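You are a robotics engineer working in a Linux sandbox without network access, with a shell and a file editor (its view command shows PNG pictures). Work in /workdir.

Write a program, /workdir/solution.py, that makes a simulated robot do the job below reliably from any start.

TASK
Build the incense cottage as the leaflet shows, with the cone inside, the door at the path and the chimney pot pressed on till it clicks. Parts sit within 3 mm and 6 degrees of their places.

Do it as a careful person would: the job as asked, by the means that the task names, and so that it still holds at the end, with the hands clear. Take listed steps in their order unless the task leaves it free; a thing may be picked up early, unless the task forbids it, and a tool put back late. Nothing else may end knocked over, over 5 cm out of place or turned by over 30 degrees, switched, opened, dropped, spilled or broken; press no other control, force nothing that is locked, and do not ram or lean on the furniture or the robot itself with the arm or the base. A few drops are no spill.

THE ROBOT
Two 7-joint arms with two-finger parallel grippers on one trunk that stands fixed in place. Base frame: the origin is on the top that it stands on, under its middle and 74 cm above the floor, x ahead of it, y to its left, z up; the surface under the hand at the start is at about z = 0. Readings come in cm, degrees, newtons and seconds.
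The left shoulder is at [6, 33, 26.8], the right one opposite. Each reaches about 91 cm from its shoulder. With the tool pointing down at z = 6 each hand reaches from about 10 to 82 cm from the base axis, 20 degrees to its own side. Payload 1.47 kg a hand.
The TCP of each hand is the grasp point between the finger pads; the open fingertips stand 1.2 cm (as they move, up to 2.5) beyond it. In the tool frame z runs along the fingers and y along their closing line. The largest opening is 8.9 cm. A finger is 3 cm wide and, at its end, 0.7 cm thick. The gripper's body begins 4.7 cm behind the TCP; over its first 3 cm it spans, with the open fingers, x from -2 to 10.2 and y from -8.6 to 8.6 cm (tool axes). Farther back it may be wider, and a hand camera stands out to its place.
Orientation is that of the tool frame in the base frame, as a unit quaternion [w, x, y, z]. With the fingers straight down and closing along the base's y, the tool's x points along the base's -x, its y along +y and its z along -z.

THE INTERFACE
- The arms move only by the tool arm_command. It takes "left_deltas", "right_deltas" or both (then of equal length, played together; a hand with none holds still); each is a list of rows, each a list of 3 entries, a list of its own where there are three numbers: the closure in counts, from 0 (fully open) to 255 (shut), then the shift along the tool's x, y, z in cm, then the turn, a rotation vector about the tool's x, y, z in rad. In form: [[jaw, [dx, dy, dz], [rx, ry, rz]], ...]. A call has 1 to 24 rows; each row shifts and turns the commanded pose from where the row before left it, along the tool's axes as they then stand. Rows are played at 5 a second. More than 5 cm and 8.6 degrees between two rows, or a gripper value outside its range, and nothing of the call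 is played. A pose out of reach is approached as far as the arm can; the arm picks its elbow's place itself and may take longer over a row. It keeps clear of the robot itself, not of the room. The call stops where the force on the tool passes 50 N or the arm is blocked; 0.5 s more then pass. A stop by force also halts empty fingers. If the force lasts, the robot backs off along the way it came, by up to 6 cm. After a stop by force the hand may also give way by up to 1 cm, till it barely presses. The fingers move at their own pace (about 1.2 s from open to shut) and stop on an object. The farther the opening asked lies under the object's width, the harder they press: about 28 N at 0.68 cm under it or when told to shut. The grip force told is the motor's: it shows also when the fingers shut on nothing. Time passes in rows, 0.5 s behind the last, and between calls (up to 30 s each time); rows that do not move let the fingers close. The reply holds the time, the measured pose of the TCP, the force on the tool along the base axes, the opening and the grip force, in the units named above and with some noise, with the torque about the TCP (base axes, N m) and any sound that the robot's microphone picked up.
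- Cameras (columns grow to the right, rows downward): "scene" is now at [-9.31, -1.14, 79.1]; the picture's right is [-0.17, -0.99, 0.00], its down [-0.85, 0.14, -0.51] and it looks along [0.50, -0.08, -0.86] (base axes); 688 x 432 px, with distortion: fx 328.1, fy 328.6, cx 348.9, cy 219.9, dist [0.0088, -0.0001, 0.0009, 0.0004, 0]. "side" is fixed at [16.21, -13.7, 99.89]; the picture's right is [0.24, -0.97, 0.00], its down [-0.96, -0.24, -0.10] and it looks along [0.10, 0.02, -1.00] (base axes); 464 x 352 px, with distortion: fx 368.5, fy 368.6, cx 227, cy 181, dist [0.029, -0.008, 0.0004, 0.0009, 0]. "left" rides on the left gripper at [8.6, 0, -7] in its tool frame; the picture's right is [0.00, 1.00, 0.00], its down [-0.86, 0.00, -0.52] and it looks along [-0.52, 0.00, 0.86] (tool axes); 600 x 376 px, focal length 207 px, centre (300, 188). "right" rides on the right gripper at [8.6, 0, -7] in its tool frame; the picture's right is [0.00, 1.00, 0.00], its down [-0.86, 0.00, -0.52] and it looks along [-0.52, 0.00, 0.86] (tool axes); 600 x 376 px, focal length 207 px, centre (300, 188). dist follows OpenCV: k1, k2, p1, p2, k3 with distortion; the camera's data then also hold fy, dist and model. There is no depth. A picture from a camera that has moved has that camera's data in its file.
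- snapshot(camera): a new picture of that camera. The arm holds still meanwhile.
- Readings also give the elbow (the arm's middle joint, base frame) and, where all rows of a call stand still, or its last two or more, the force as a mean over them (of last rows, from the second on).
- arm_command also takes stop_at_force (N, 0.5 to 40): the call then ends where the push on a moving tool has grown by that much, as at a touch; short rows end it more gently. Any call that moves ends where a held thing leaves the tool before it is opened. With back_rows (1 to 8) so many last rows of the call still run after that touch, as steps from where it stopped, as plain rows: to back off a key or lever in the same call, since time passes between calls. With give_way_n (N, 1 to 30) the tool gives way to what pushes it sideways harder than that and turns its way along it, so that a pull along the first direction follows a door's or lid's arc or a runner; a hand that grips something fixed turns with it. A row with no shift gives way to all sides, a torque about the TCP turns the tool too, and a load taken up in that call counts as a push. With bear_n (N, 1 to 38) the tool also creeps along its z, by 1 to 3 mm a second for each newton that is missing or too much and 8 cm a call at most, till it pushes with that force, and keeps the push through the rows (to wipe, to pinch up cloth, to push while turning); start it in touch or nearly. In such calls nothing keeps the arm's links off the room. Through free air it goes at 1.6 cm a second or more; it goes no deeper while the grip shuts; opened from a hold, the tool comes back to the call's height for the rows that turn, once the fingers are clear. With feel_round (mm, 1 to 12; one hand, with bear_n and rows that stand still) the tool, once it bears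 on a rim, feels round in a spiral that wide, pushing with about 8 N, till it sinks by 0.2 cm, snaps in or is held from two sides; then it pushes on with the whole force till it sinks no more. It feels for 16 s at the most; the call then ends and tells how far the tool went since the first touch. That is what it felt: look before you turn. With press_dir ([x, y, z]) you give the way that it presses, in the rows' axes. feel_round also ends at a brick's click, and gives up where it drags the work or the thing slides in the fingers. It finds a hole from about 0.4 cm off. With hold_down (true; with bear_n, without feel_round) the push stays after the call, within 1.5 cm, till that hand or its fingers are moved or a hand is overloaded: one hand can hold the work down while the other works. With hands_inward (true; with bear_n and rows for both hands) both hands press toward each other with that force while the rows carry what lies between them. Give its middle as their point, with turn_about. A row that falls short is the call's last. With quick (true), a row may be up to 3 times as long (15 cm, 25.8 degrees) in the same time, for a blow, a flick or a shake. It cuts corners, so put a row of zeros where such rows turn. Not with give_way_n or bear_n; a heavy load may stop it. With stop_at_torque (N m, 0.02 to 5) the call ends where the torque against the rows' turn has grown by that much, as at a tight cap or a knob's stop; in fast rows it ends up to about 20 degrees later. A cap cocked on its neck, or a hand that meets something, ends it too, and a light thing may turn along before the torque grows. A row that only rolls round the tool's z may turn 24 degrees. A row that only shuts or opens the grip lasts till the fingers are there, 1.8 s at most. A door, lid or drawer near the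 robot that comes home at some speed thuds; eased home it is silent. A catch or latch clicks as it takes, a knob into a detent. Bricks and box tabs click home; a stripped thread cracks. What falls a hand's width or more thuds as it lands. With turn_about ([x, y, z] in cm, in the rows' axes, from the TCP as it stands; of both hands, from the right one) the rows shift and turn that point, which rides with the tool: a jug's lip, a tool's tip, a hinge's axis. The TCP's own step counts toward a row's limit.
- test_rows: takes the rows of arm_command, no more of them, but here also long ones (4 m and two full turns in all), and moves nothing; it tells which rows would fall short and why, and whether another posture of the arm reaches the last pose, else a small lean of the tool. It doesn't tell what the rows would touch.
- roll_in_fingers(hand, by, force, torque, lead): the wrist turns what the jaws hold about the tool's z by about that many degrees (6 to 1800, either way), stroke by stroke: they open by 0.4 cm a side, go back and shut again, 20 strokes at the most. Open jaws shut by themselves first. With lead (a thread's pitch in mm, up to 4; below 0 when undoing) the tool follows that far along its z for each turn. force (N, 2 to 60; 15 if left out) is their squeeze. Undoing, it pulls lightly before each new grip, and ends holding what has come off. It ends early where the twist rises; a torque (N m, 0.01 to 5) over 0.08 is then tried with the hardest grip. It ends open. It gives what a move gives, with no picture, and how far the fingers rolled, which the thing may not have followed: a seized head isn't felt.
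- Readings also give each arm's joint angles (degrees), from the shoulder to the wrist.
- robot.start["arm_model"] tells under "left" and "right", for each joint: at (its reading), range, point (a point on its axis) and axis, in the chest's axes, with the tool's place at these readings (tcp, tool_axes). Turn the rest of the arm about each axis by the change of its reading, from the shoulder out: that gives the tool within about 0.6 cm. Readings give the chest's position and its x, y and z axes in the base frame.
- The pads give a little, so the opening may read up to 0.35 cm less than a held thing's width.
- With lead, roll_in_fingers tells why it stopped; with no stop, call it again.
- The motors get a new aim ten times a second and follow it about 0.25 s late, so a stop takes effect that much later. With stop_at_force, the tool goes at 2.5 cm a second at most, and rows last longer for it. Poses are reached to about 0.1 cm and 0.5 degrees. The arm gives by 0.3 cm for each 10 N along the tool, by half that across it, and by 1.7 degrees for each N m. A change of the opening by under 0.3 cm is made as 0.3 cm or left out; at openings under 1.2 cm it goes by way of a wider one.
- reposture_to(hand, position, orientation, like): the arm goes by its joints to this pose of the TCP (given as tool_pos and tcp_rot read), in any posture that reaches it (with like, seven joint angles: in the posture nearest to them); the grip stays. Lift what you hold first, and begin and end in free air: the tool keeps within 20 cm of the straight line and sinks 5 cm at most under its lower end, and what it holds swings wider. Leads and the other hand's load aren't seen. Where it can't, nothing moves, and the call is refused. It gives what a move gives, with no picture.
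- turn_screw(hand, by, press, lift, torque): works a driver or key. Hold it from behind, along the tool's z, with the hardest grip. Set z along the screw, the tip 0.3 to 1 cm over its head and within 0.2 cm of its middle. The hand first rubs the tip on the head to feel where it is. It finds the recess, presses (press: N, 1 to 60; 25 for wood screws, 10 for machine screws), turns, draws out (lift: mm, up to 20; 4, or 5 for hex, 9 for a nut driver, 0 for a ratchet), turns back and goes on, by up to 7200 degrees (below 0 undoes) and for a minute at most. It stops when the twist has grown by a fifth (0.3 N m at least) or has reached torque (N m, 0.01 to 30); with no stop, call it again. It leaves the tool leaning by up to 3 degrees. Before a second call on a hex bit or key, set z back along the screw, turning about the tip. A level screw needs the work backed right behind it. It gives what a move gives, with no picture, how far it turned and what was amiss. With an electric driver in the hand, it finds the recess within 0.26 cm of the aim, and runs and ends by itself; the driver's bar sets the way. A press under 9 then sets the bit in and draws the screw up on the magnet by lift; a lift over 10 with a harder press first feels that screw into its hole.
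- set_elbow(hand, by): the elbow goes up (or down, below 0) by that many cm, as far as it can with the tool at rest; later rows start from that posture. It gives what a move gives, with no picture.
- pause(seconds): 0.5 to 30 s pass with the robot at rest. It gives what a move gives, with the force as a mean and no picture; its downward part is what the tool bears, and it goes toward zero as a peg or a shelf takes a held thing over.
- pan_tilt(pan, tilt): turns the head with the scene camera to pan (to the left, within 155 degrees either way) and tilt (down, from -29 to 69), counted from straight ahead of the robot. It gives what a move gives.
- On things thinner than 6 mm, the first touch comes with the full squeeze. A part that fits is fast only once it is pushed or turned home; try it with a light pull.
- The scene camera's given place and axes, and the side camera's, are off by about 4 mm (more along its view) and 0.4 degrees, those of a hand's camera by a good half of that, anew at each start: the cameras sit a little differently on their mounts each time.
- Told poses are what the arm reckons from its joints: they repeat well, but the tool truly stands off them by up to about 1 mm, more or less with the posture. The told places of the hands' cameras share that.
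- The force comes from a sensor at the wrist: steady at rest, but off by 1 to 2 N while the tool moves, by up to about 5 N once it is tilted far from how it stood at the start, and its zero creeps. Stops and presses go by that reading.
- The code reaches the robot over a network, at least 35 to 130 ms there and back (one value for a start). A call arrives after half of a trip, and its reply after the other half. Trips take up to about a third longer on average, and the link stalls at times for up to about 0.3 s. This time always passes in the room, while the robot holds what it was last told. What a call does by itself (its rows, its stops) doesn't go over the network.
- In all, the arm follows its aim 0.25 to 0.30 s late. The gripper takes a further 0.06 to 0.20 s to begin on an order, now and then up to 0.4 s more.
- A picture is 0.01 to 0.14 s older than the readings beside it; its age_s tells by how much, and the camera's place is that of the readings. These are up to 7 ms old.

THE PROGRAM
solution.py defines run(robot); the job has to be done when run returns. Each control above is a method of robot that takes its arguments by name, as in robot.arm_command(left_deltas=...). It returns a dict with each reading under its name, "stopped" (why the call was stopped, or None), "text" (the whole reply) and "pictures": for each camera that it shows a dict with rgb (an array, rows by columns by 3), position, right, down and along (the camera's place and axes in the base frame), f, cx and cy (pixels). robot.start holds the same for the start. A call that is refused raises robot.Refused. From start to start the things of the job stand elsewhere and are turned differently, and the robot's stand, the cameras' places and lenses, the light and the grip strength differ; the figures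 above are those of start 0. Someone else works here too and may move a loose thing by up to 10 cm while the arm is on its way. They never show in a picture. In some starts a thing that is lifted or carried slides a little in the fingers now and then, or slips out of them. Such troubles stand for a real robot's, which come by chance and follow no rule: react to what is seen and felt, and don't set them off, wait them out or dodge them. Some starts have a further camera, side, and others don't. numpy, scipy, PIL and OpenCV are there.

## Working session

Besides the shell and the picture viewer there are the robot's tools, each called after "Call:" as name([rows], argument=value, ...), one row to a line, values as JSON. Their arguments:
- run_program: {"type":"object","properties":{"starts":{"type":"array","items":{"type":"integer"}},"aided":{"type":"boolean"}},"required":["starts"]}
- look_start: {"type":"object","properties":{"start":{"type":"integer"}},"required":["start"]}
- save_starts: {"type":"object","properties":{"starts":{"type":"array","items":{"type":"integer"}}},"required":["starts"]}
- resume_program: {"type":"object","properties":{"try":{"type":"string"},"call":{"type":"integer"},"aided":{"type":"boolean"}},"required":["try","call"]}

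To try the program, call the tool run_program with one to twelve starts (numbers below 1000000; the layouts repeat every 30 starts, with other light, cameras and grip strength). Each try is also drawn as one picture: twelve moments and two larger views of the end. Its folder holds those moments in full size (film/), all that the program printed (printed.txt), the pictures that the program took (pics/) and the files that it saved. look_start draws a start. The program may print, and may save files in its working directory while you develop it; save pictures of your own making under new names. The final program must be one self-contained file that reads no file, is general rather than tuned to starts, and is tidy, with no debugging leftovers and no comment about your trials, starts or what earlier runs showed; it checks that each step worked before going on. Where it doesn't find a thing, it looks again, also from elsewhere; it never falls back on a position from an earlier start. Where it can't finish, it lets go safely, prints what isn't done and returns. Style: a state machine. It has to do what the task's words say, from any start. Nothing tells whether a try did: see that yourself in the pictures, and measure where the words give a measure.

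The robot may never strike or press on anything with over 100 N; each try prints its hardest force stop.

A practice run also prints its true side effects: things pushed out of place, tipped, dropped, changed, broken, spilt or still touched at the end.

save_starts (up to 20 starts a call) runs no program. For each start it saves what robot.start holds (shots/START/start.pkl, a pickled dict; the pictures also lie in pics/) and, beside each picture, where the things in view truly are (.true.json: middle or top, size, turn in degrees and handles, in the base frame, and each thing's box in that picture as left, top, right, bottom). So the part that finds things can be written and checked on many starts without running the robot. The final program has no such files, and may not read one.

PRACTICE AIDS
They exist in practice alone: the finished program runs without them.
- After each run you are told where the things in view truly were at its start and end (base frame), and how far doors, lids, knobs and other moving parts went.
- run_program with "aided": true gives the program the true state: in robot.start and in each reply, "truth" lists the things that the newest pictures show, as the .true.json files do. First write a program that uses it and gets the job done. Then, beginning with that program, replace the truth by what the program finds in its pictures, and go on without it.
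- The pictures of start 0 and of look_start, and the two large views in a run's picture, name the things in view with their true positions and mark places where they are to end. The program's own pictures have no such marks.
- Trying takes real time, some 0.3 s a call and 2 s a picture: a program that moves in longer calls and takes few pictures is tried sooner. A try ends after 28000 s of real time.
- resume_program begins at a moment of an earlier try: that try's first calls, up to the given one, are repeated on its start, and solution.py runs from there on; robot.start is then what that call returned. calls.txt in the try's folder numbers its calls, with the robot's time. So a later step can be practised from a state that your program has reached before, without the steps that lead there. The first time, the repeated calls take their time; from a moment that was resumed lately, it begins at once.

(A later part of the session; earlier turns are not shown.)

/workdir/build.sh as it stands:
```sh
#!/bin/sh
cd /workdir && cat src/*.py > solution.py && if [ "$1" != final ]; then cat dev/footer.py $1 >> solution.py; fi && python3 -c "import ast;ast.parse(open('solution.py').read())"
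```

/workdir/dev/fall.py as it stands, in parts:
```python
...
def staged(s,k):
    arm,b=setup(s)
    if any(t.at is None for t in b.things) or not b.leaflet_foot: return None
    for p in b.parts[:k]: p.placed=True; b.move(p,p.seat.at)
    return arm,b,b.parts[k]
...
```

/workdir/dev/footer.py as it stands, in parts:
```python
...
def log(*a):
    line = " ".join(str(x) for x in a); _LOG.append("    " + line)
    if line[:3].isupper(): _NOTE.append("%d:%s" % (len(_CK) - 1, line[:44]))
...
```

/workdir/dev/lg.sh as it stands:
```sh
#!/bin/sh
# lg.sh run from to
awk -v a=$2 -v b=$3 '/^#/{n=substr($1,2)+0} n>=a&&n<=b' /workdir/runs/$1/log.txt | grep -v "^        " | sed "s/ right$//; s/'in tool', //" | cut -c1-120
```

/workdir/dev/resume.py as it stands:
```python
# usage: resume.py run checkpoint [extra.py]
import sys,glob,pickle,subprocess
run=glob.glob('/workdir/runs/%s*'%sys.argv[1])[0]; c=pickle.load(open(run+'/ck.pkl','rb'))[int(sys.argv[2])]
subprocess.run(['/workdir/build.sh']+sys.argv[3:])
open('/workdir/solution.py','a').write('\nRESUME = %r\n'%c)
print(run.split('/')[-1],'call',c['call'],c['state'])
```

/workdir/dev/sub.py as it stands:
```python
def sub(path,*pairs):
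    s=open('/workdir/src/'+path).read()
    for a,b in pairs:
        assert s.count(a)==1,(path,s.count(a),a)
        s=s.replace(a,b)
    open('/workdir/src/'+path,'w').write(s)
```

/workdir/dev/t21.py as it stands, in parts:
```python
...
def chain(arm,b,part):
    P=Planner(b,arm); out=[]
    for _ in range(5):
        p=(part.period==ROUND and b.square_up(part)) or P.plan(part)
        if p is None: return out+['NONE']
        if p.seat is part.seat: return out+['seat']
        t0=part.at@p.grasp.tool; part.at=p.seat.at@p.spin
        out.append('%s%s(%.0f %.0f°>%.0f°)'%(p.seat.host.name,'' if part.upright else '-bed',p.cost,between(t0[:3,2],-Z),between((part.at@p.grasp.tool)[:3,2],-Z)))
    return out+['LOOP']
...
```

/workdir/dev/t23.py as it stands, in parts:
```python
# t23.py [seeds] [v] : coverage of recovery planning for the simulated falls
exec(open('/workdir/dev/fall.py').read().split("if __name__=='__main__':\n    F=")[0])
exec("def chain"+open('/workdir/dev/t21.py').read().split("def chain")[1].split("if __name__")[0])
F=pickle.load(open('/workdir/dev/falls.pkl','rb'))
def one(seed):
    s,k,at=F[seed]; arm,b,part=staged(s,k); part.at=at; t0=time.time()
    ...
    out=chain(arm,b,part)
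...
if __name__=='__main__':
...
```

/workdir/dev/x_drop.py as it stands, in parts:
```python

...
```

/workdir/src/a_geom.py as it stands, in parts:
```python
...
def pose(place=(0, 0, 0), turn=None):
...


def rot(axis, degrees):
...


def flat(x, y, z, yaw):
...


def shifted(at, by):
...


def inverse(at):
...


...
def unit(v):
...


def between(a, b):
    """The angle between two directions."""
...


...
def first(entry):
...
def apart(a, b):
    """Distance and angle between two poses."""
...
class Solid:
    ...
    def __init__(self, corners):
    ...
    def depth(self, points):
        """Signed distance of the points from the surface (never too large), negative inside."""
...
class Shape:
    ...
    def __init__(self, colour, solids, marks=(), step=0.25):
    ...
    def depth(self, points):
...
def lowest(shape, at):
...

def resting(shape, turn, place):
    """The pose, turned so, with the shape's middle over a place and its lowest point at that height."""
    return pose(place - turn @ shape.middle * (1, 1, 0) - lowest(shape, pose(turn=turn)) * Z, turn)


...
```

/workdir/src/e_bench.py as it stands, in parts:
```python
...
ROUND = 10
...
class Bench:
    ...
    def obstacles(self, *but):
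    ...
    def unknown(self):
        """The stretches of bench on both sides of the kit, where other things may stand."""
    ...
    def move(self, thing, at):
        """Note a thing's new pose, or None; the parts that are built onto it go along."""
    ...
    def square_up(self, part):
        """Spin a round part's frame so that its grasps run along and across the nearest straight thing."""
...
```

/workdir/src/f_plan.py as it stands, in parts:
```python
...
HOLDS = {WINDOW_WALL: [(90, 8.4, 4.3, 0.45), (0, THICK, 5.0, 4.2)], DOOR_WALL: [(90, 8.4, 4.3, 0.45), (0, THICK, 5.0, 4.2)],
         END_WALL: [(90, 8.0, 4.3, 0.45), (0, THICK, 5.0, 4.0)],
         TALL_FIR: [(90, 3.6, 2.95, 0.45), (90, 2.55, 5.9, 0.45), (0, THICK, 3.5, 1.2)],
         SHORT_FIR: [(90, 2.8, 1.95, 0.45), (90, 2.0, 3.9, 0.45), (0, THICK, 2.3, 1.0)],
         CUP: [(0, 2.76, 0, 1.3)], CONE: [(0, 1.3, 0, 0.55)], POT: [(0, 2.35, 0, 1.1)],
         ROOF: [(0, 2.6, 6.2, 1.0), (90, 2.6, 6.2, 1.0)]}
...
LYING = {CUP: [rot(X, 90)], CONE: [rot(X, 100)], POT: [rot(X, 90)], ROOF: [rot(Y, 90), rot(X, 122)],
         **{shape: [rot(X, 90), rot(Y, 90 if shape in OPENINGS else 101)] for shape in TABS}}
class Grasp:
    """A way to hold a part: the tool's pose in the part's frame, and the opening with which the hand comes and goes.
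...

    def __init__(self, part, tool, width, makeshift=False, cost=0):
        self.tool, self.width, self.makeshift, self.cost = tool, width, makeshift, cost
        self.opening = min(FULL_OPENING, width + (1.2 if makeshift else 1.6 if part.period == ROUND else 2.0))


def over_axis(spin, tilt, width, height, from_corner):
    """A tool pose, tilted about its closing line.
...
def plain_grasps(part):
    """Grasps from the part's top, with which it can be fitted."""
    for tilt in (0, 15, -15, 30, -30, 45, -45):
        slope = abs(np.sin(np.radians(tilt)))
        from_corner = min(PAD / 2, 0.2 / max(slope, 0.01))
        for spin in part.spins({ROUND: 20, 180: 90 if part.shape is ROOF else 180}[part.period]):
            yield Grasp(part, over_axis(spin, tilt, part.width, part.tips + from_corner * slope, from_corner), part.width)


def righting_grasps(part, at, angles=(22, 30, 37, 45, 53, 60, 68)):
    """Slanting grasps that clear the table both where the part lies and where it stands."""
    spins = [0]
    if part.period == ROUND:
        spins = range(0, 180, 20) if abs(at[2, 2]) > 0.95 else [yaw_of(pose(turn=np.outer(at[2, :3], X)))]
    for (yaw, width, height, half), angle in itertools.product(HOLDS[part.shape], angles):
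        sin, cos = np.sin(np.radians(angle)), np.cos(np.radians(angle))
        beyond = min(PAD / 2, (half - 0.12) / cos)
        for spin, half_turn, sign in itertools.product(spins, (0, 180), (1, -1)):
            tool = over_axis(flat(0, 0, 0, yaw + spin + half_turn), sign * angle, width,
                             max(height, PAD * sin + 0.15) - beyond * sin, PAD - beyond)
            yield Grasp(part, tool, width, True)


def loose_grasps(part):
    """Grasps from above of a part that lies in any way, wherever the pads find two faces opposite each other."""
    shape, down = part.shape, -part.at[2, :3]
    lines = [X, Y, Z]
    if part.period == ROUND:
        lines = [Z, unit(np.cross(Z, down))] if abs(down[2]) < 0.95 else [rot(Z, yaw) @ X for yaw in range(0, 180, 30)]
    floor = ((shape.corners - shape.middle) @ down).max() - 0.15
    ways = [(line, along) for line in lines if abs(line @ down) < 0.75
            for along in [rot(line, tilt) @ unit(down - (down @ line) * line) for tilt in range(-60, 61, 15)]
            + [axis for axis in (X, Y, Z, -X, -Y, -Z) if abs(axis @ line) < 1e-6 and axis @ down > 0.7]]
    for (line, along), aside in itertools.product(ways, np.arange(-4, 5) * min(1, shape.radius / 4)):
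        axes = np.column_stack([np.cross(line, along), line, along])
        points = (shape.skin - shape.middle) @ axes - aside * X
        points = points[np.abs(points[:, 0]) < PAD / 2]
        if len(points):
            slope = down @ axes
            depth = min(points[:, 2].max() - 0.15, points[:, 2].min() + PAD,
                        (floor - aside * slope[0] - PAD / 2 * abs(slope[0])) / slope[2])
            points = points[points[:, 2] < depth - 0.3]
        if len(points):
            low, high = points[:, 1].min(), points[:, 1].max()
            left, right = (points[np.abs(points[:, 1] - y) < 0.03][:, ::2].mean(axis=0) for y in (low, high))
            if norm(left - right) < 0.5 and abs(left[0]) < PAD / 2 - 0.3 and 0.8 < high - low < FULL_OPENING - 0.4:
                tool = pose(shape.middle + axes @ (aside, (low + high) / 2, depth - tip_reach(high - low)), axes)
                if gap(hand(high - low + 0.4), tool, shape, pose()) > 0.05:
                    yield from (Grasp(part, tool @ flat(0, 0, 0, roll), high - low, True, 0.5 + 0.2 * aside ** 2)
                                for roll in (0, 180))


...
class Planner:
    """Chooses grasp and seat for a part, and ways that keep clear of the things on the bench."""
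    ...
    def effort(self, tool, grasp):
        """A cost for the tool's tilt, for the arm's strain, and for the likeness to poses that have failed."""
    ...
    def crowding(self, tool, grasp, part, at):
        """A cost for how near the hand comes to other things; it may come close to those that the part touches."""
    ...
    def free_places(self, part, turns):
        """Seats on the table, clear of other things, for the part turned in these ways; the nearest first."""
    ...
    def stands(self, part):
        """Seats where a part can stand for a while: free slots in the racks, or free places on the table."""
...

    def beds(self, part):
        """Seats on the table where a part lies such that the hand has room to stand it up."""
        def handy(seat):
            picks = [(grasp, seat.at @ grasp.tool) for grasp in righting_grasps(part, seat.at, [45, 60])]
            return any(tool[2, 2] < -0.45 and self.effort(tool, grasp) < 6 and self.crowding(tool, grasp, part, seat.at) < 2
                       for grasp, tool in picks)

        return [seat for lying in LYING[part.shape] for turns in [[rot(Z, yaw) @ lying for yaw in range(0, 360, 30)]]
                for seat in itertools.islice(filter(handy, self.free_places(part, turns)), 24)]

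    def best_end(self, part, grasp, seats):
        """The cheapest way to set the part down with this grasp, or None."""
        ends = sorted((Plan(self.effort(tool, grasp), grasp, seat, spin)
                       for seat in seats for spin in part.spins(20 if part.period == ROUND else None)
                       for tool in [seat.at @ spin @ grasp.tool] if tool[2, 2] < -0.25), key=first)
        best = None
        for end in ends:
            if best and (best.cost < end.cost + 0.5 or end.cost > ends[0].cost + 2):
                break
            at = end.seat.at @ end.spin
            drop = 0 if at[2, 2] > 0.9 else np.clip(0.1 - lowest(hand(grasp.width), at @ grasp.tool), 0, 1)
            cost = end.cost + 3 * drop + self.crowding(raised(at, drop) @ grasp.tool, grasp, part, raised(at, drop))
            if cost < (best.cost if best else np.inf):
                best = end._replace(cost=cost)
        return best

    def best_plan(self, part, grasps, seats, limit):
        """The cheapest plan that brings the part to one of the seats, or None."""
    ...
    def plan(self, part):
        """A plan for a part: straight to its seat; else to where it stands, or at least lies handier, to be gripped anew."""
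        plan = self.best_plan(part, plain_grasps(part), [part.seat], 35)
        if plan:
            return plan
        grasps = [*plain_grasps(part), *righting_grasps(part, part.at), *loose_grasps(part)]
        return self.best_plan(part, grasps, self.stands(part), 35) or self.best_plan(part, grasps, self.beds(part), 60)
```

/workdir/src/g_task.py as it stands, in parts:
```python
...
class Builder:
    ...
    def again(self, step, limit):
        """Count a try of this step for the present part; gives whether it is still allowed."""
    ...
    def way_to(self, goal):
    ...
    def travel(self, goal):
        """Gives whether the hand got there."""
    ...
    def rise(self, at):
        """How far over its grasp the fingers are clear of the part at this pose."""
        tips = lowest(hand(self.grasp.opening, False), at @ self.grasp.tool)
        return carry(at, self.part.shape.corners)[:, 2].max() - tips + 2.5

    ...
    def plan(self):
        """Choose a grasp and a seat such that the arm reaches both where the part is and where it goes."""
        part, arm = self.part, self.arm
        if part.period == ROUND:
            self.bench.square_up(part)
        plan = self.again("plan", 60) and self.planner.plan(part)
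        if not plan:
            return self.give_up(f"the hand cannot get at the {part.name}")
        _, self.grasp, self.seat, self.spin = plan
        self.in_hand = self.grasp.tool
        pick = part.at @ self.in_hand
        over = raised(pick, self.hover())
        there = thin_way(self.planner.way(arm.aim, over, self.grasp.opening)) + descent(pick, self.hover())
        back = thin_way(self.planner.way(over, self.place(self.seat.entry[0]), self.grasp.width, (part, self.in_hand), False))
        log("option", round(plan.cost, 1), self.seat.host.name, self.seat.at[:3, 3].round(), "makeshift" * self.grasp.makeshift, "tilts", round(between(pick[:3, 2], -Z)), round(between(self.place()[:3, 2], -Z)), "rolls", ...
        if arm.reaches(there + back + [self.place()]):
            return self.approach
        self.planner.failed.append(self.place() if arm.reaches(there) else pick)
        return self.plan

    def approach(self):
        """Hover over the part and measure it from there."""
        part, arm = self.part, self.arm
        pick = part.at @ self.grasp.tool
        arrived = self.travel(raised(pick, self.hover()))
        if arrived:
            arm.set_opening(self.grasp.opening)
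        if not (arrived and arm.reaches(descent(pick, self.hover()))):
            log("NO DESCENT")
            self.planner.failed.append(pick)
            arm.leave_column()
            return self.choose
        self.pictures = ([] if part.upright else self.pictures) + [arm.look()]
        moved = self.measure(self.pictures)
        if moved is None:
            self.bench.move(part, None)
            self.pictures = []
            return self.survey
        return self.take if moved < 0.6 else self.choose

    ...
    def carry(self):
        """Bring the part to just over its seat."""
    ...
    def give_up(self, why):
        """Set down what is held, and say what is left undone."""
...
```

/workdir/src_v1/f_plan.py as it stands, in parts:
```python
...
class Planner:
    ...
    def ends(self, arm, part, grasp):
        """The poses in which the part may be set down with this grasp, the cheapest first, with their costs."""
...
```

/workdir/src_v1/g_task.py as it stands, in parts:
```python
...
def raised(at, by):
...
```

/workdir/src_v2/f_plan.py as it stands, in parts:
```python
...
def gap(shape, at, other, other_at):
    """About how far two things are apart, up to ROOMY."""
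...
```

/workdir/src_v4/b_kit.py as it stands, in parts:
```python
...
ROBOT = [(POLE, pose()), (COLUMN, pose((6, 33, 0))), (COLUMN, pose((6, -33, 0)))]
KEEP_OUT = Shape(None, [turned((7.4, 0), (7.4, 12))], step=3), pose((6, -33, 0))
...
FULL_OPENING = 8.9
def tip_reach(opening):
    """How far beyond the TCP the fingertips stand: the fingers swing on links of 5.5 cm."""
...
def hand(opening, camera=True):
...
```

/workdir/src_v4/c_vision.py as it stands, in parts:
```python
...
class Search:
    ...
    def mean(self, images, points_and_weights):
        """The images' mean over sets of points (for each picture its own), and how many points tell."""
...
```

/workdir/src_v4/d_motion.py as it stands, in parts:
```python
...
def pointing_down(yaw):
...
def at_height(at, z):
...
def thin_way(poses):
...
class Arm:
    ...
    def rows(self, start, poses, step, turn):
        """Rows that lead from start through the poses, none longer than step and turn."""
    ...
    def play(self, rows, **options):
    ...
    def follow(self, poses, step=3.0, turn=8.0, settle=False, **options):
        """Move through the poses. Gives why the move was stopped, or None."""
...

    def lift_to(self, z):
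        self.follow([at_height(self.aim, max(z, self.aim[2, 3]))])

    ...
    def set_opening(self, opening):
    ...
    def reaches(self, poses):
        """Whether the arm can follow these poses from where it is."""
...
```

```bash
cd /workdir && cat > /tmp/e8.py <<'E'
exec(open('/workdir/dev/sub.py').read())
s=open('/workdir/src/f_plan.py').read()
a=s.index('    def beds(self, part):'); b=s.index('    def best_end(')
s=s[:a]+'''    def beds(self, part, stands):
        """Seats on the table where a part lies such that the hand has room to stand it up."""
        def handy(seat):
            return any(self.effort(tool, grasp) < 6 and self.crowding(tool, grasp, part, seat.at) < 2
                       for grasp in grasps for tool in [seat.at @ grasp.tool])

        seats = []
        for lying in LYING[part.shape]:
            grasps = [grasp for grasp in righting_grasps(part, pose(turn=lying)) if self.best_end(part, grasp, stands)]
            turns = [rot(Z, yaw) @ lying for yaw in range(0, 360, 30)]
            seats += itertools.islice(filter(handy, self.free_places(part, turns)), 24 if grasps else 0)
        return seats

'''+s[b:]
open('/workdir/src/f_plan.py','w').write(s)
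sub('f_plan.py',('''        grasps = [*plain_grasps(part), *righting_grasps(part, part.at), *loose_grasps(part)]
        return self.best_plan(part, grasps, self.stands(part), 35) or self.best_plan(part, grasps, self.beds(part), 60)
''','''        grasps, stands = [*plain_grasps(part), *righting_grasps(part, part.at), *loose_grasps(part)], self.stands(part)
        return self.best_plan(part, grasps, stands, 35) or self.best_plan(part, grasps, self.beds(part, stands), 60)
'''),
('def righting_grasps(part, at, angles=(22, 30, 37, 45, 53, 60, 68)):','def righting_grasps(part, at):'),
('itertools.product(HOLDS[part.shape], angles)','itertools.product(HOLDS[part.shape], (22, 30, 36, 41, 45, 49, 54, 60, 68))'))
E
python3 /tmp/e8.py; time OMP_NUM_THREADS=1 timeout 570 python3 dev/t23.py "range(900)"
```

```text
4 21 tall fir [54.6  5.7  0.4] 90 [] ['NONE'] 5s
229 16 short fir [ 25.2 -30.9   1.2] 98 ['rack'] ['NONE'] 6s
249 21 tall fir [ 35.6 -28.5   2.9] 90 ['base', 'short fir'] ['NONE'] 3s
316 0 tall fir [55.2 11.2  1.4] 100 ['rack'] ['NONE'] 3s
370 10 short fir [ 28.7 -37.4   0.4] 90 [] ['NONE'] 4s
380 16 two-window wall [17.6 -7.8  1.7] 90 ['base', 'rack'] ['NONE'] 3s
395 13 burner cup [31.9  1.   2.8] 49 ['base', 'rack'] ['NONE'] 4s
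411 6 incense cone [29.3 -6.3  3. ] 100 ['base'] ['NONE'] 3s
438 27 short fir [ 26.5 -24.2   1.2] 99 ['rack'] ['NONE'] 3s
557 16 short fir [ 22.  -35.5   2. ] 119 ['rack'] ['NONE'] 5s
613 10 short fir [ 26.1 -36.    0.4] 90 [] ['NONE'] 4s
634 10 tall fir [44.3  6.7  1.3] 96 ['rack'] ['NONE'] 3s
639 26 tall fir [ 36.  -16.4   2.9] 90 ['base'] ['NONE'] 4s
716 11 short fir [ 29.1 -25.1   0.4] 90 [] ['NONE'] 3s
roof {('seat', 1): 60, ('seat', 3): 8}
two-window wall {('seat', 2): 28, ('seat', 1): 16, ('seat', 3): 16, ('NONE', 1): 1}
tall fir {('NONE', 1): 5, ('seat', 3): 23, ('seat', 2): 31, ('seat', 1): 4}
door wall {('seat', 3): 26, ('seat', 2): 13, ('seat', 1): 9}
outer end wall {('seat', 3): 8, ('seat', 2): 26, ('seat', 1): 8}
short fir {('seat', 2): 14, ('seat', 1): 18, ('seat', 3): 13, ('NONE', 1): 6}
incense cone {('seat', 2): 5, ('seat', 3): 22, ('seat', 1): 4, ('NONE', 1): 1}
inner end wall {('seat', 3): 17, ('seat', 2): 26, ('seat', 1): 2}
burner cup {('seat', 1): 39, ('seat', 2): 4, ('seat', 3): 5, ('NONE', 1): 1}
chimney pot {('seat', 2): 17, ('seat', 3): 23, ('seat', 1): 6}
real	7m55.537s
user	15m17.562s
sys	0m0.551s
```

```bash
cd /workdir && python3 dev/t24.py "[4,229,249,316,370,380,395,411,438,557,613,634,639,716]"; sed -i 's/^DROPS, SHARE = .*/DROPS, SHARE = ["cup", "cone", "wall", "roof", "pot", "fir"], 0.6/' dev/x_drop.py; python3 dev/resume.py 036_start53 48
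```

```text
036_start53 call 171 plan
```

View /tmp/a.png

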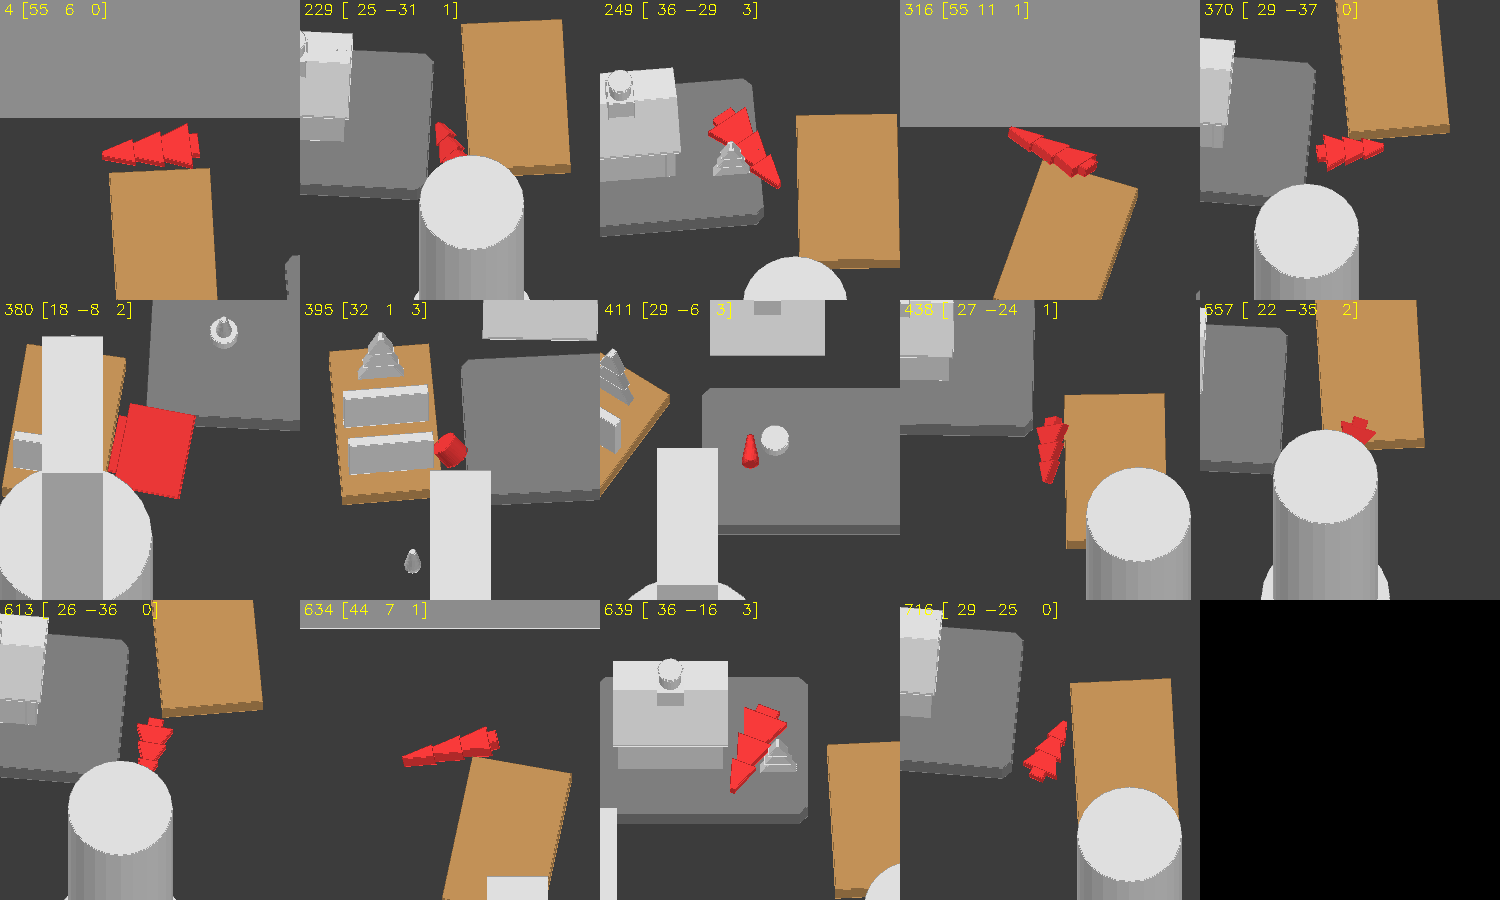

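Call:
resume_program(try="036_start53", call=171, aided=true)

```text
start 53: the program ran to its end; ended at 791 s after 268 calls; force stops 0; side effects: none; picture: runs/037_start53/film.png
truly, at the start (base frame, cm): cottage base middle [34.2, -12.9, 1.2], turned -84.0 degrees; door wall middle [27.6, 11.8, 4.9], turned -108.0 degrees; two-window wall middle [32.6, 10.1, 4.9], turned -108.0 degrees; end wall middle [28.0, -32.2, 4.9], turned -83.0 degrees; end wall middle [33.1, -31.6, 4.9], turned -83.0 degrees; tall fir middle [37.5, 8.5, 6.0], turned -108.0 degrees; short fir middle [22.8, -32.9, 4.5], turned -83.0 degrees; burner cup middle [19.8, -1.4, 1.1], turned -25.0 degrees; incense cone middle [14.8, -18.2, 1.7], turned 26.0 degrees; cottage roof middle [50.2, -8.8, 3.6], turned -87.0 degrees; chimney pot middle [47.4, -26.5, 1.3], turned 140.0 degrees; mould divider middle [40.4, -53.5, 4.7], turned -90.0 degrees; mould divider middle [35.8, -53.5, 4.7], turned -90.0 degrees; mould divider middle [31.2, -53.5, 4.7], turned -90.0 degrees; mould divider middle [26.6, -53.5, 4.7], turned -90.0 degrees; divider rack middle [33.5, -53.5, 1.0], turned -90.0 degrees
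truly, at the end (base frame, cm): cottage base middle [34.2, -12.9, 1.2], turned -84.0 degrees; door wall middle [31.8, -10.0, 5.3], turned 96.0 degrees; two-window wall middle [38.8, -9.2, 5.3], turned 97.0 degrees; end wall middle [35.7, -14.3, 5.3], turned 6.0 degrees; end wall middle [34.7, -4.8, 5.3], turned 6.0 degrees; tall fir middle [39.0, -19.3, 6.4], turned 96.0 degrees; short fir middle [32.6, -20.7, 4.9], turned -83.0 degrees; burner cup middle [35.2, -9.5, 2.6], turned -25.0 degrees; incense cone middle [35.2, -9.5, 4.7], turned 105.0 degrees; cottage roof middle [35.2, -9.5, 12.0], turned 96.0 degrees; chimney pot middle [35.2, -9.5, 15.9], turned 141.0 degrees; panel rack middle [27.9, -32.2, 1.0], turned -82.0 degrees; vanity slab middle [36.0, 49.0, 1.0], turned -90.0 degrees; cottage leaflet middle [64.9, -12.0, 13.3], turned -90.0 degrees; wall rack middle [32.6, 10.1, 1.0], turned -108.0 degrees
2:survey outer end; 4:examine outer end; 14:examine outer end; 16:SET elbow [2.5, -39.11, 55.7]; snap; 72:SET elbow [-12.49, -28.49, 49.7] | cpu 57 real 484
```

```bash
cd /workdir && python3 dev/chk.py 037; dev/lg.sh 037_start53 0 24 | cut -c1-170
```

```text
037_start53 worst 0.12 pot 15.9 []
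#0 333s/0/1 plan outer end wall
    option 2.7 table [ 40. -32.   0.] makeshift tilts 21 0 rolls 187.0 207.0
#1 333s/5/4 approach outer end wall
    picture 0 ([28.0, -32.2, 4.9], -83.0, 0, [-7.9, -2.91, 8.36])
    refit outer end wall 0 [0.67 0.31 0.73] 8.6
#2 342s/10/4 survey outer end wall
    picture 1 ([28.0, -32.2, 4.9], -83.0, 0, [-11.84, 19.26, 28.15])
    picture 2 ([28.0, -32.2, 4.9], -83.0, 0, [-10.28, -1.71, 28.05])
    picture 3 ([28.0, -32.2, 4.9], -83.0, 0, [-29.9, 26.13, 27.95])
    refit base 0.95 [-0.01 -0.01 -0.03] 0.0
    refit rack 0.87 [-0.01 -0.   -0.03] 0.0
    refit rack 0.75 [-0.01 -0.03 -0.02] 0.1
    refit inner end wall 0.94 [-0.01 -0.03 -0.  ] 0.4
    refit door wall 0.9 [-0.02 -0.   -0.04] 0.0
    refit roof 0.92 [ 0.   -0.01 -0.04] 0.0
    refit chimney pot 0.97 [-0.   -0.03 -0.03] 0.5
    refit short fir 0.86 [-0.03 -0.06 -0.03] 1.8
    refit tall fir 0.88 [-0.02 -0.   -0.07] 0.0
    seat incense cone 0.8 0.85 0.1 4.0
    seat two-window wall 0.91 0.9 0.07 0.3
    candidate outer end wall 0.36 [ 46.1 -33.7   2.1]
    candidate outer end wall 0.32 [ 46.1 -34.1   2. ]
    candidate outer end wall 0.61 [ 49.6 -55.9   2. ]
    candidate outer end wall 0.38 [ 51.4 -54.1   2. ]
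    candidate outer end wall 0.45 [ 53.1 -54.4   2. ]
    candidate outer end wall 0.27 [ 45.5 -30.2   2. ]
    candidate outer end wall 0.31 [ 48.9 -31.    2. ]
    faces []
    fallen outer end wall 0.97 (array([ 46.1, -34.8,   0.5]), 91)
#3 359s/40/22 choose outer end wall
#4 359s/40/22 examine outer end wall
    picture 4 ([46.2, -34.8, 0.5], -82.0, 90, [2.78, -0.06, 12.04])
    picture 5 ([46.2, -34.8, 0.5], -82.0, 90, [3.03, -0.08, 12.03])
    picture 6 ([46.2, -34.8, 0.5], -82.0, 90, [3.15, 0.0, 11.98])
    picture 7 ([46.2, -34.8, 0.5], -82.0, 90, [2.91, 0.1, 11.98])
    fallen outer end wall 0.99 (array([ 46.1, -34.8,   0.5]), 90)
#5 398s/70/29 plan outer end wall
    option 0.9 table [ 16. -11.   0.] makeshift tilts 0 0 rolls 279.0 181.0
#6 398s/78/32 approach outer end wall
    picture 8 ([46.2, -34.8, 0.5], -82.0, 90, [-0.95, 0.12, 8.42])
    refit outer end wall 0.99 [ 0.01 -0.    0.  ] 0.1
#7 412s/80/32 take outer end wall
    picture 9 ([46.2, -34.8, 0.5], -82.0, 90, [-1.01, 0.1, 1.38])
    refit outer end wall 0.97 [ 0.   -0.   -0.03] 0.2
    gripped 7.44 [0.2, 0.3, 0.1] [-0.015  0.024  0.027]
#8 419s/87/33 carry outer end wall
#9 424s/94/33 align outer end wall
    picture 10 ([18.1, -12.8, 2.7], -120.0, 90, [-0.91, 0.02, 1.42])
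    in hand 0.94 [-0.01 -0.04 -0.  ] [-0.2 -0.  -0.1]
#10 424s/95/33 insert outer end wall
    insert True short [-0.01  0.   -0.01] []
#11 431s/103/33 release outer end wall
#12 433s/104/33 verify outer end wall
    picture 11 ([18.0, -12.9, 0.5], -120.0, 90, [-0.98, -0.06, 4.27])
    picture 12 ([18.0, -12.9, 0.5], -120.0, 90, [2.95, -0.01, 10.93])
    refit outer end wall 0.95 [-0.05 -0.02  0.01] 0.4
#13 438s/108/33 choose outer end wall
#14 438s/108/33 examine outer end wall
    picture 13 ([18.0, -12.9, 0.5], -120.0, 90, [2.98, -0.13, 11.98])
    picture 14 ([18.0, -12.9, 0.5], -120.0, 90, [3.04, -0.09, 11.92])
    picture 15 ([18.0, -12.9, 0.5], -120.0, 90, [3.01, 0.12, 11.93])
    picture 16 ([18.0, -12.9, 0.5], -120.0, 90, [3.03, -0.01, 11.94])
    fallen outer end wall 0.99 (array([ 17.9, -12.9,   0.4]), 90)
#15 453s/125/40 plan outer end wall
    option 10.0 rack [32. 10.  2.] makeshift tilts 30 60 rolls 302.0 125.0
#16 453s/130/41 approach outer end wall
    SET elbow [2.5, -39.11, 55.7]
    picture 17 ([18.0, -12.9, 0.5], -120.0, 90, [-2.54, 0.05, 8.63])
    refit outer end wall 0.98 [0. 0. 0.] 0.1
#17 467s/134/41 take outer end wall
    picture 18 ([18.0, -12.9, 0.5], -120.0, 90, [0.92, 0.06, 2.57])
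    refit outer end wall 0.97 [ 0.01  0.   -0.01] 0.2
    gripped 8.0 [0.5, -0.1, -0.4] [-0.073 -0.017  0.021]
#18 475s/140/41 carry outer end wall
#19 483s/148/41 align outer end wall
    picture 19 ([32.4, 10.1, 7.2], 72.0, 2, [0.92, -0.0, 2.72])
    refit rack 0.85 [ 0.18 -0.    0.  ] 0.0
    in hand 0.15 [0.01 0.09 0.04] [ 0.2 -0.   0.2]
#20 483s/148/42 insert outer end wall
    insert True short [-0.07 -0.07  0.07] []
#21 490s/155/42 release outer end wall
#22 493s/158/42 verify outer end wall
    picture 20 ([32.6, 10.2, 4.9], 71.0, 0, [6.06, 0.04, 5.63])
    picture 21 ([32.6, 10.2, 4.9], 71.0, 0, [3.08, -0.07, 10.94])
    refit outer end wall 0.85 [-0.12  0.1   0.06] 0.2
#23 499s/163/42 choose outer end wall
#24 499s/163/42 plan outer end wall
    option 6.3 base [35. -5.  2.]  tilts 0 0 rolls 193.0 142.0
```

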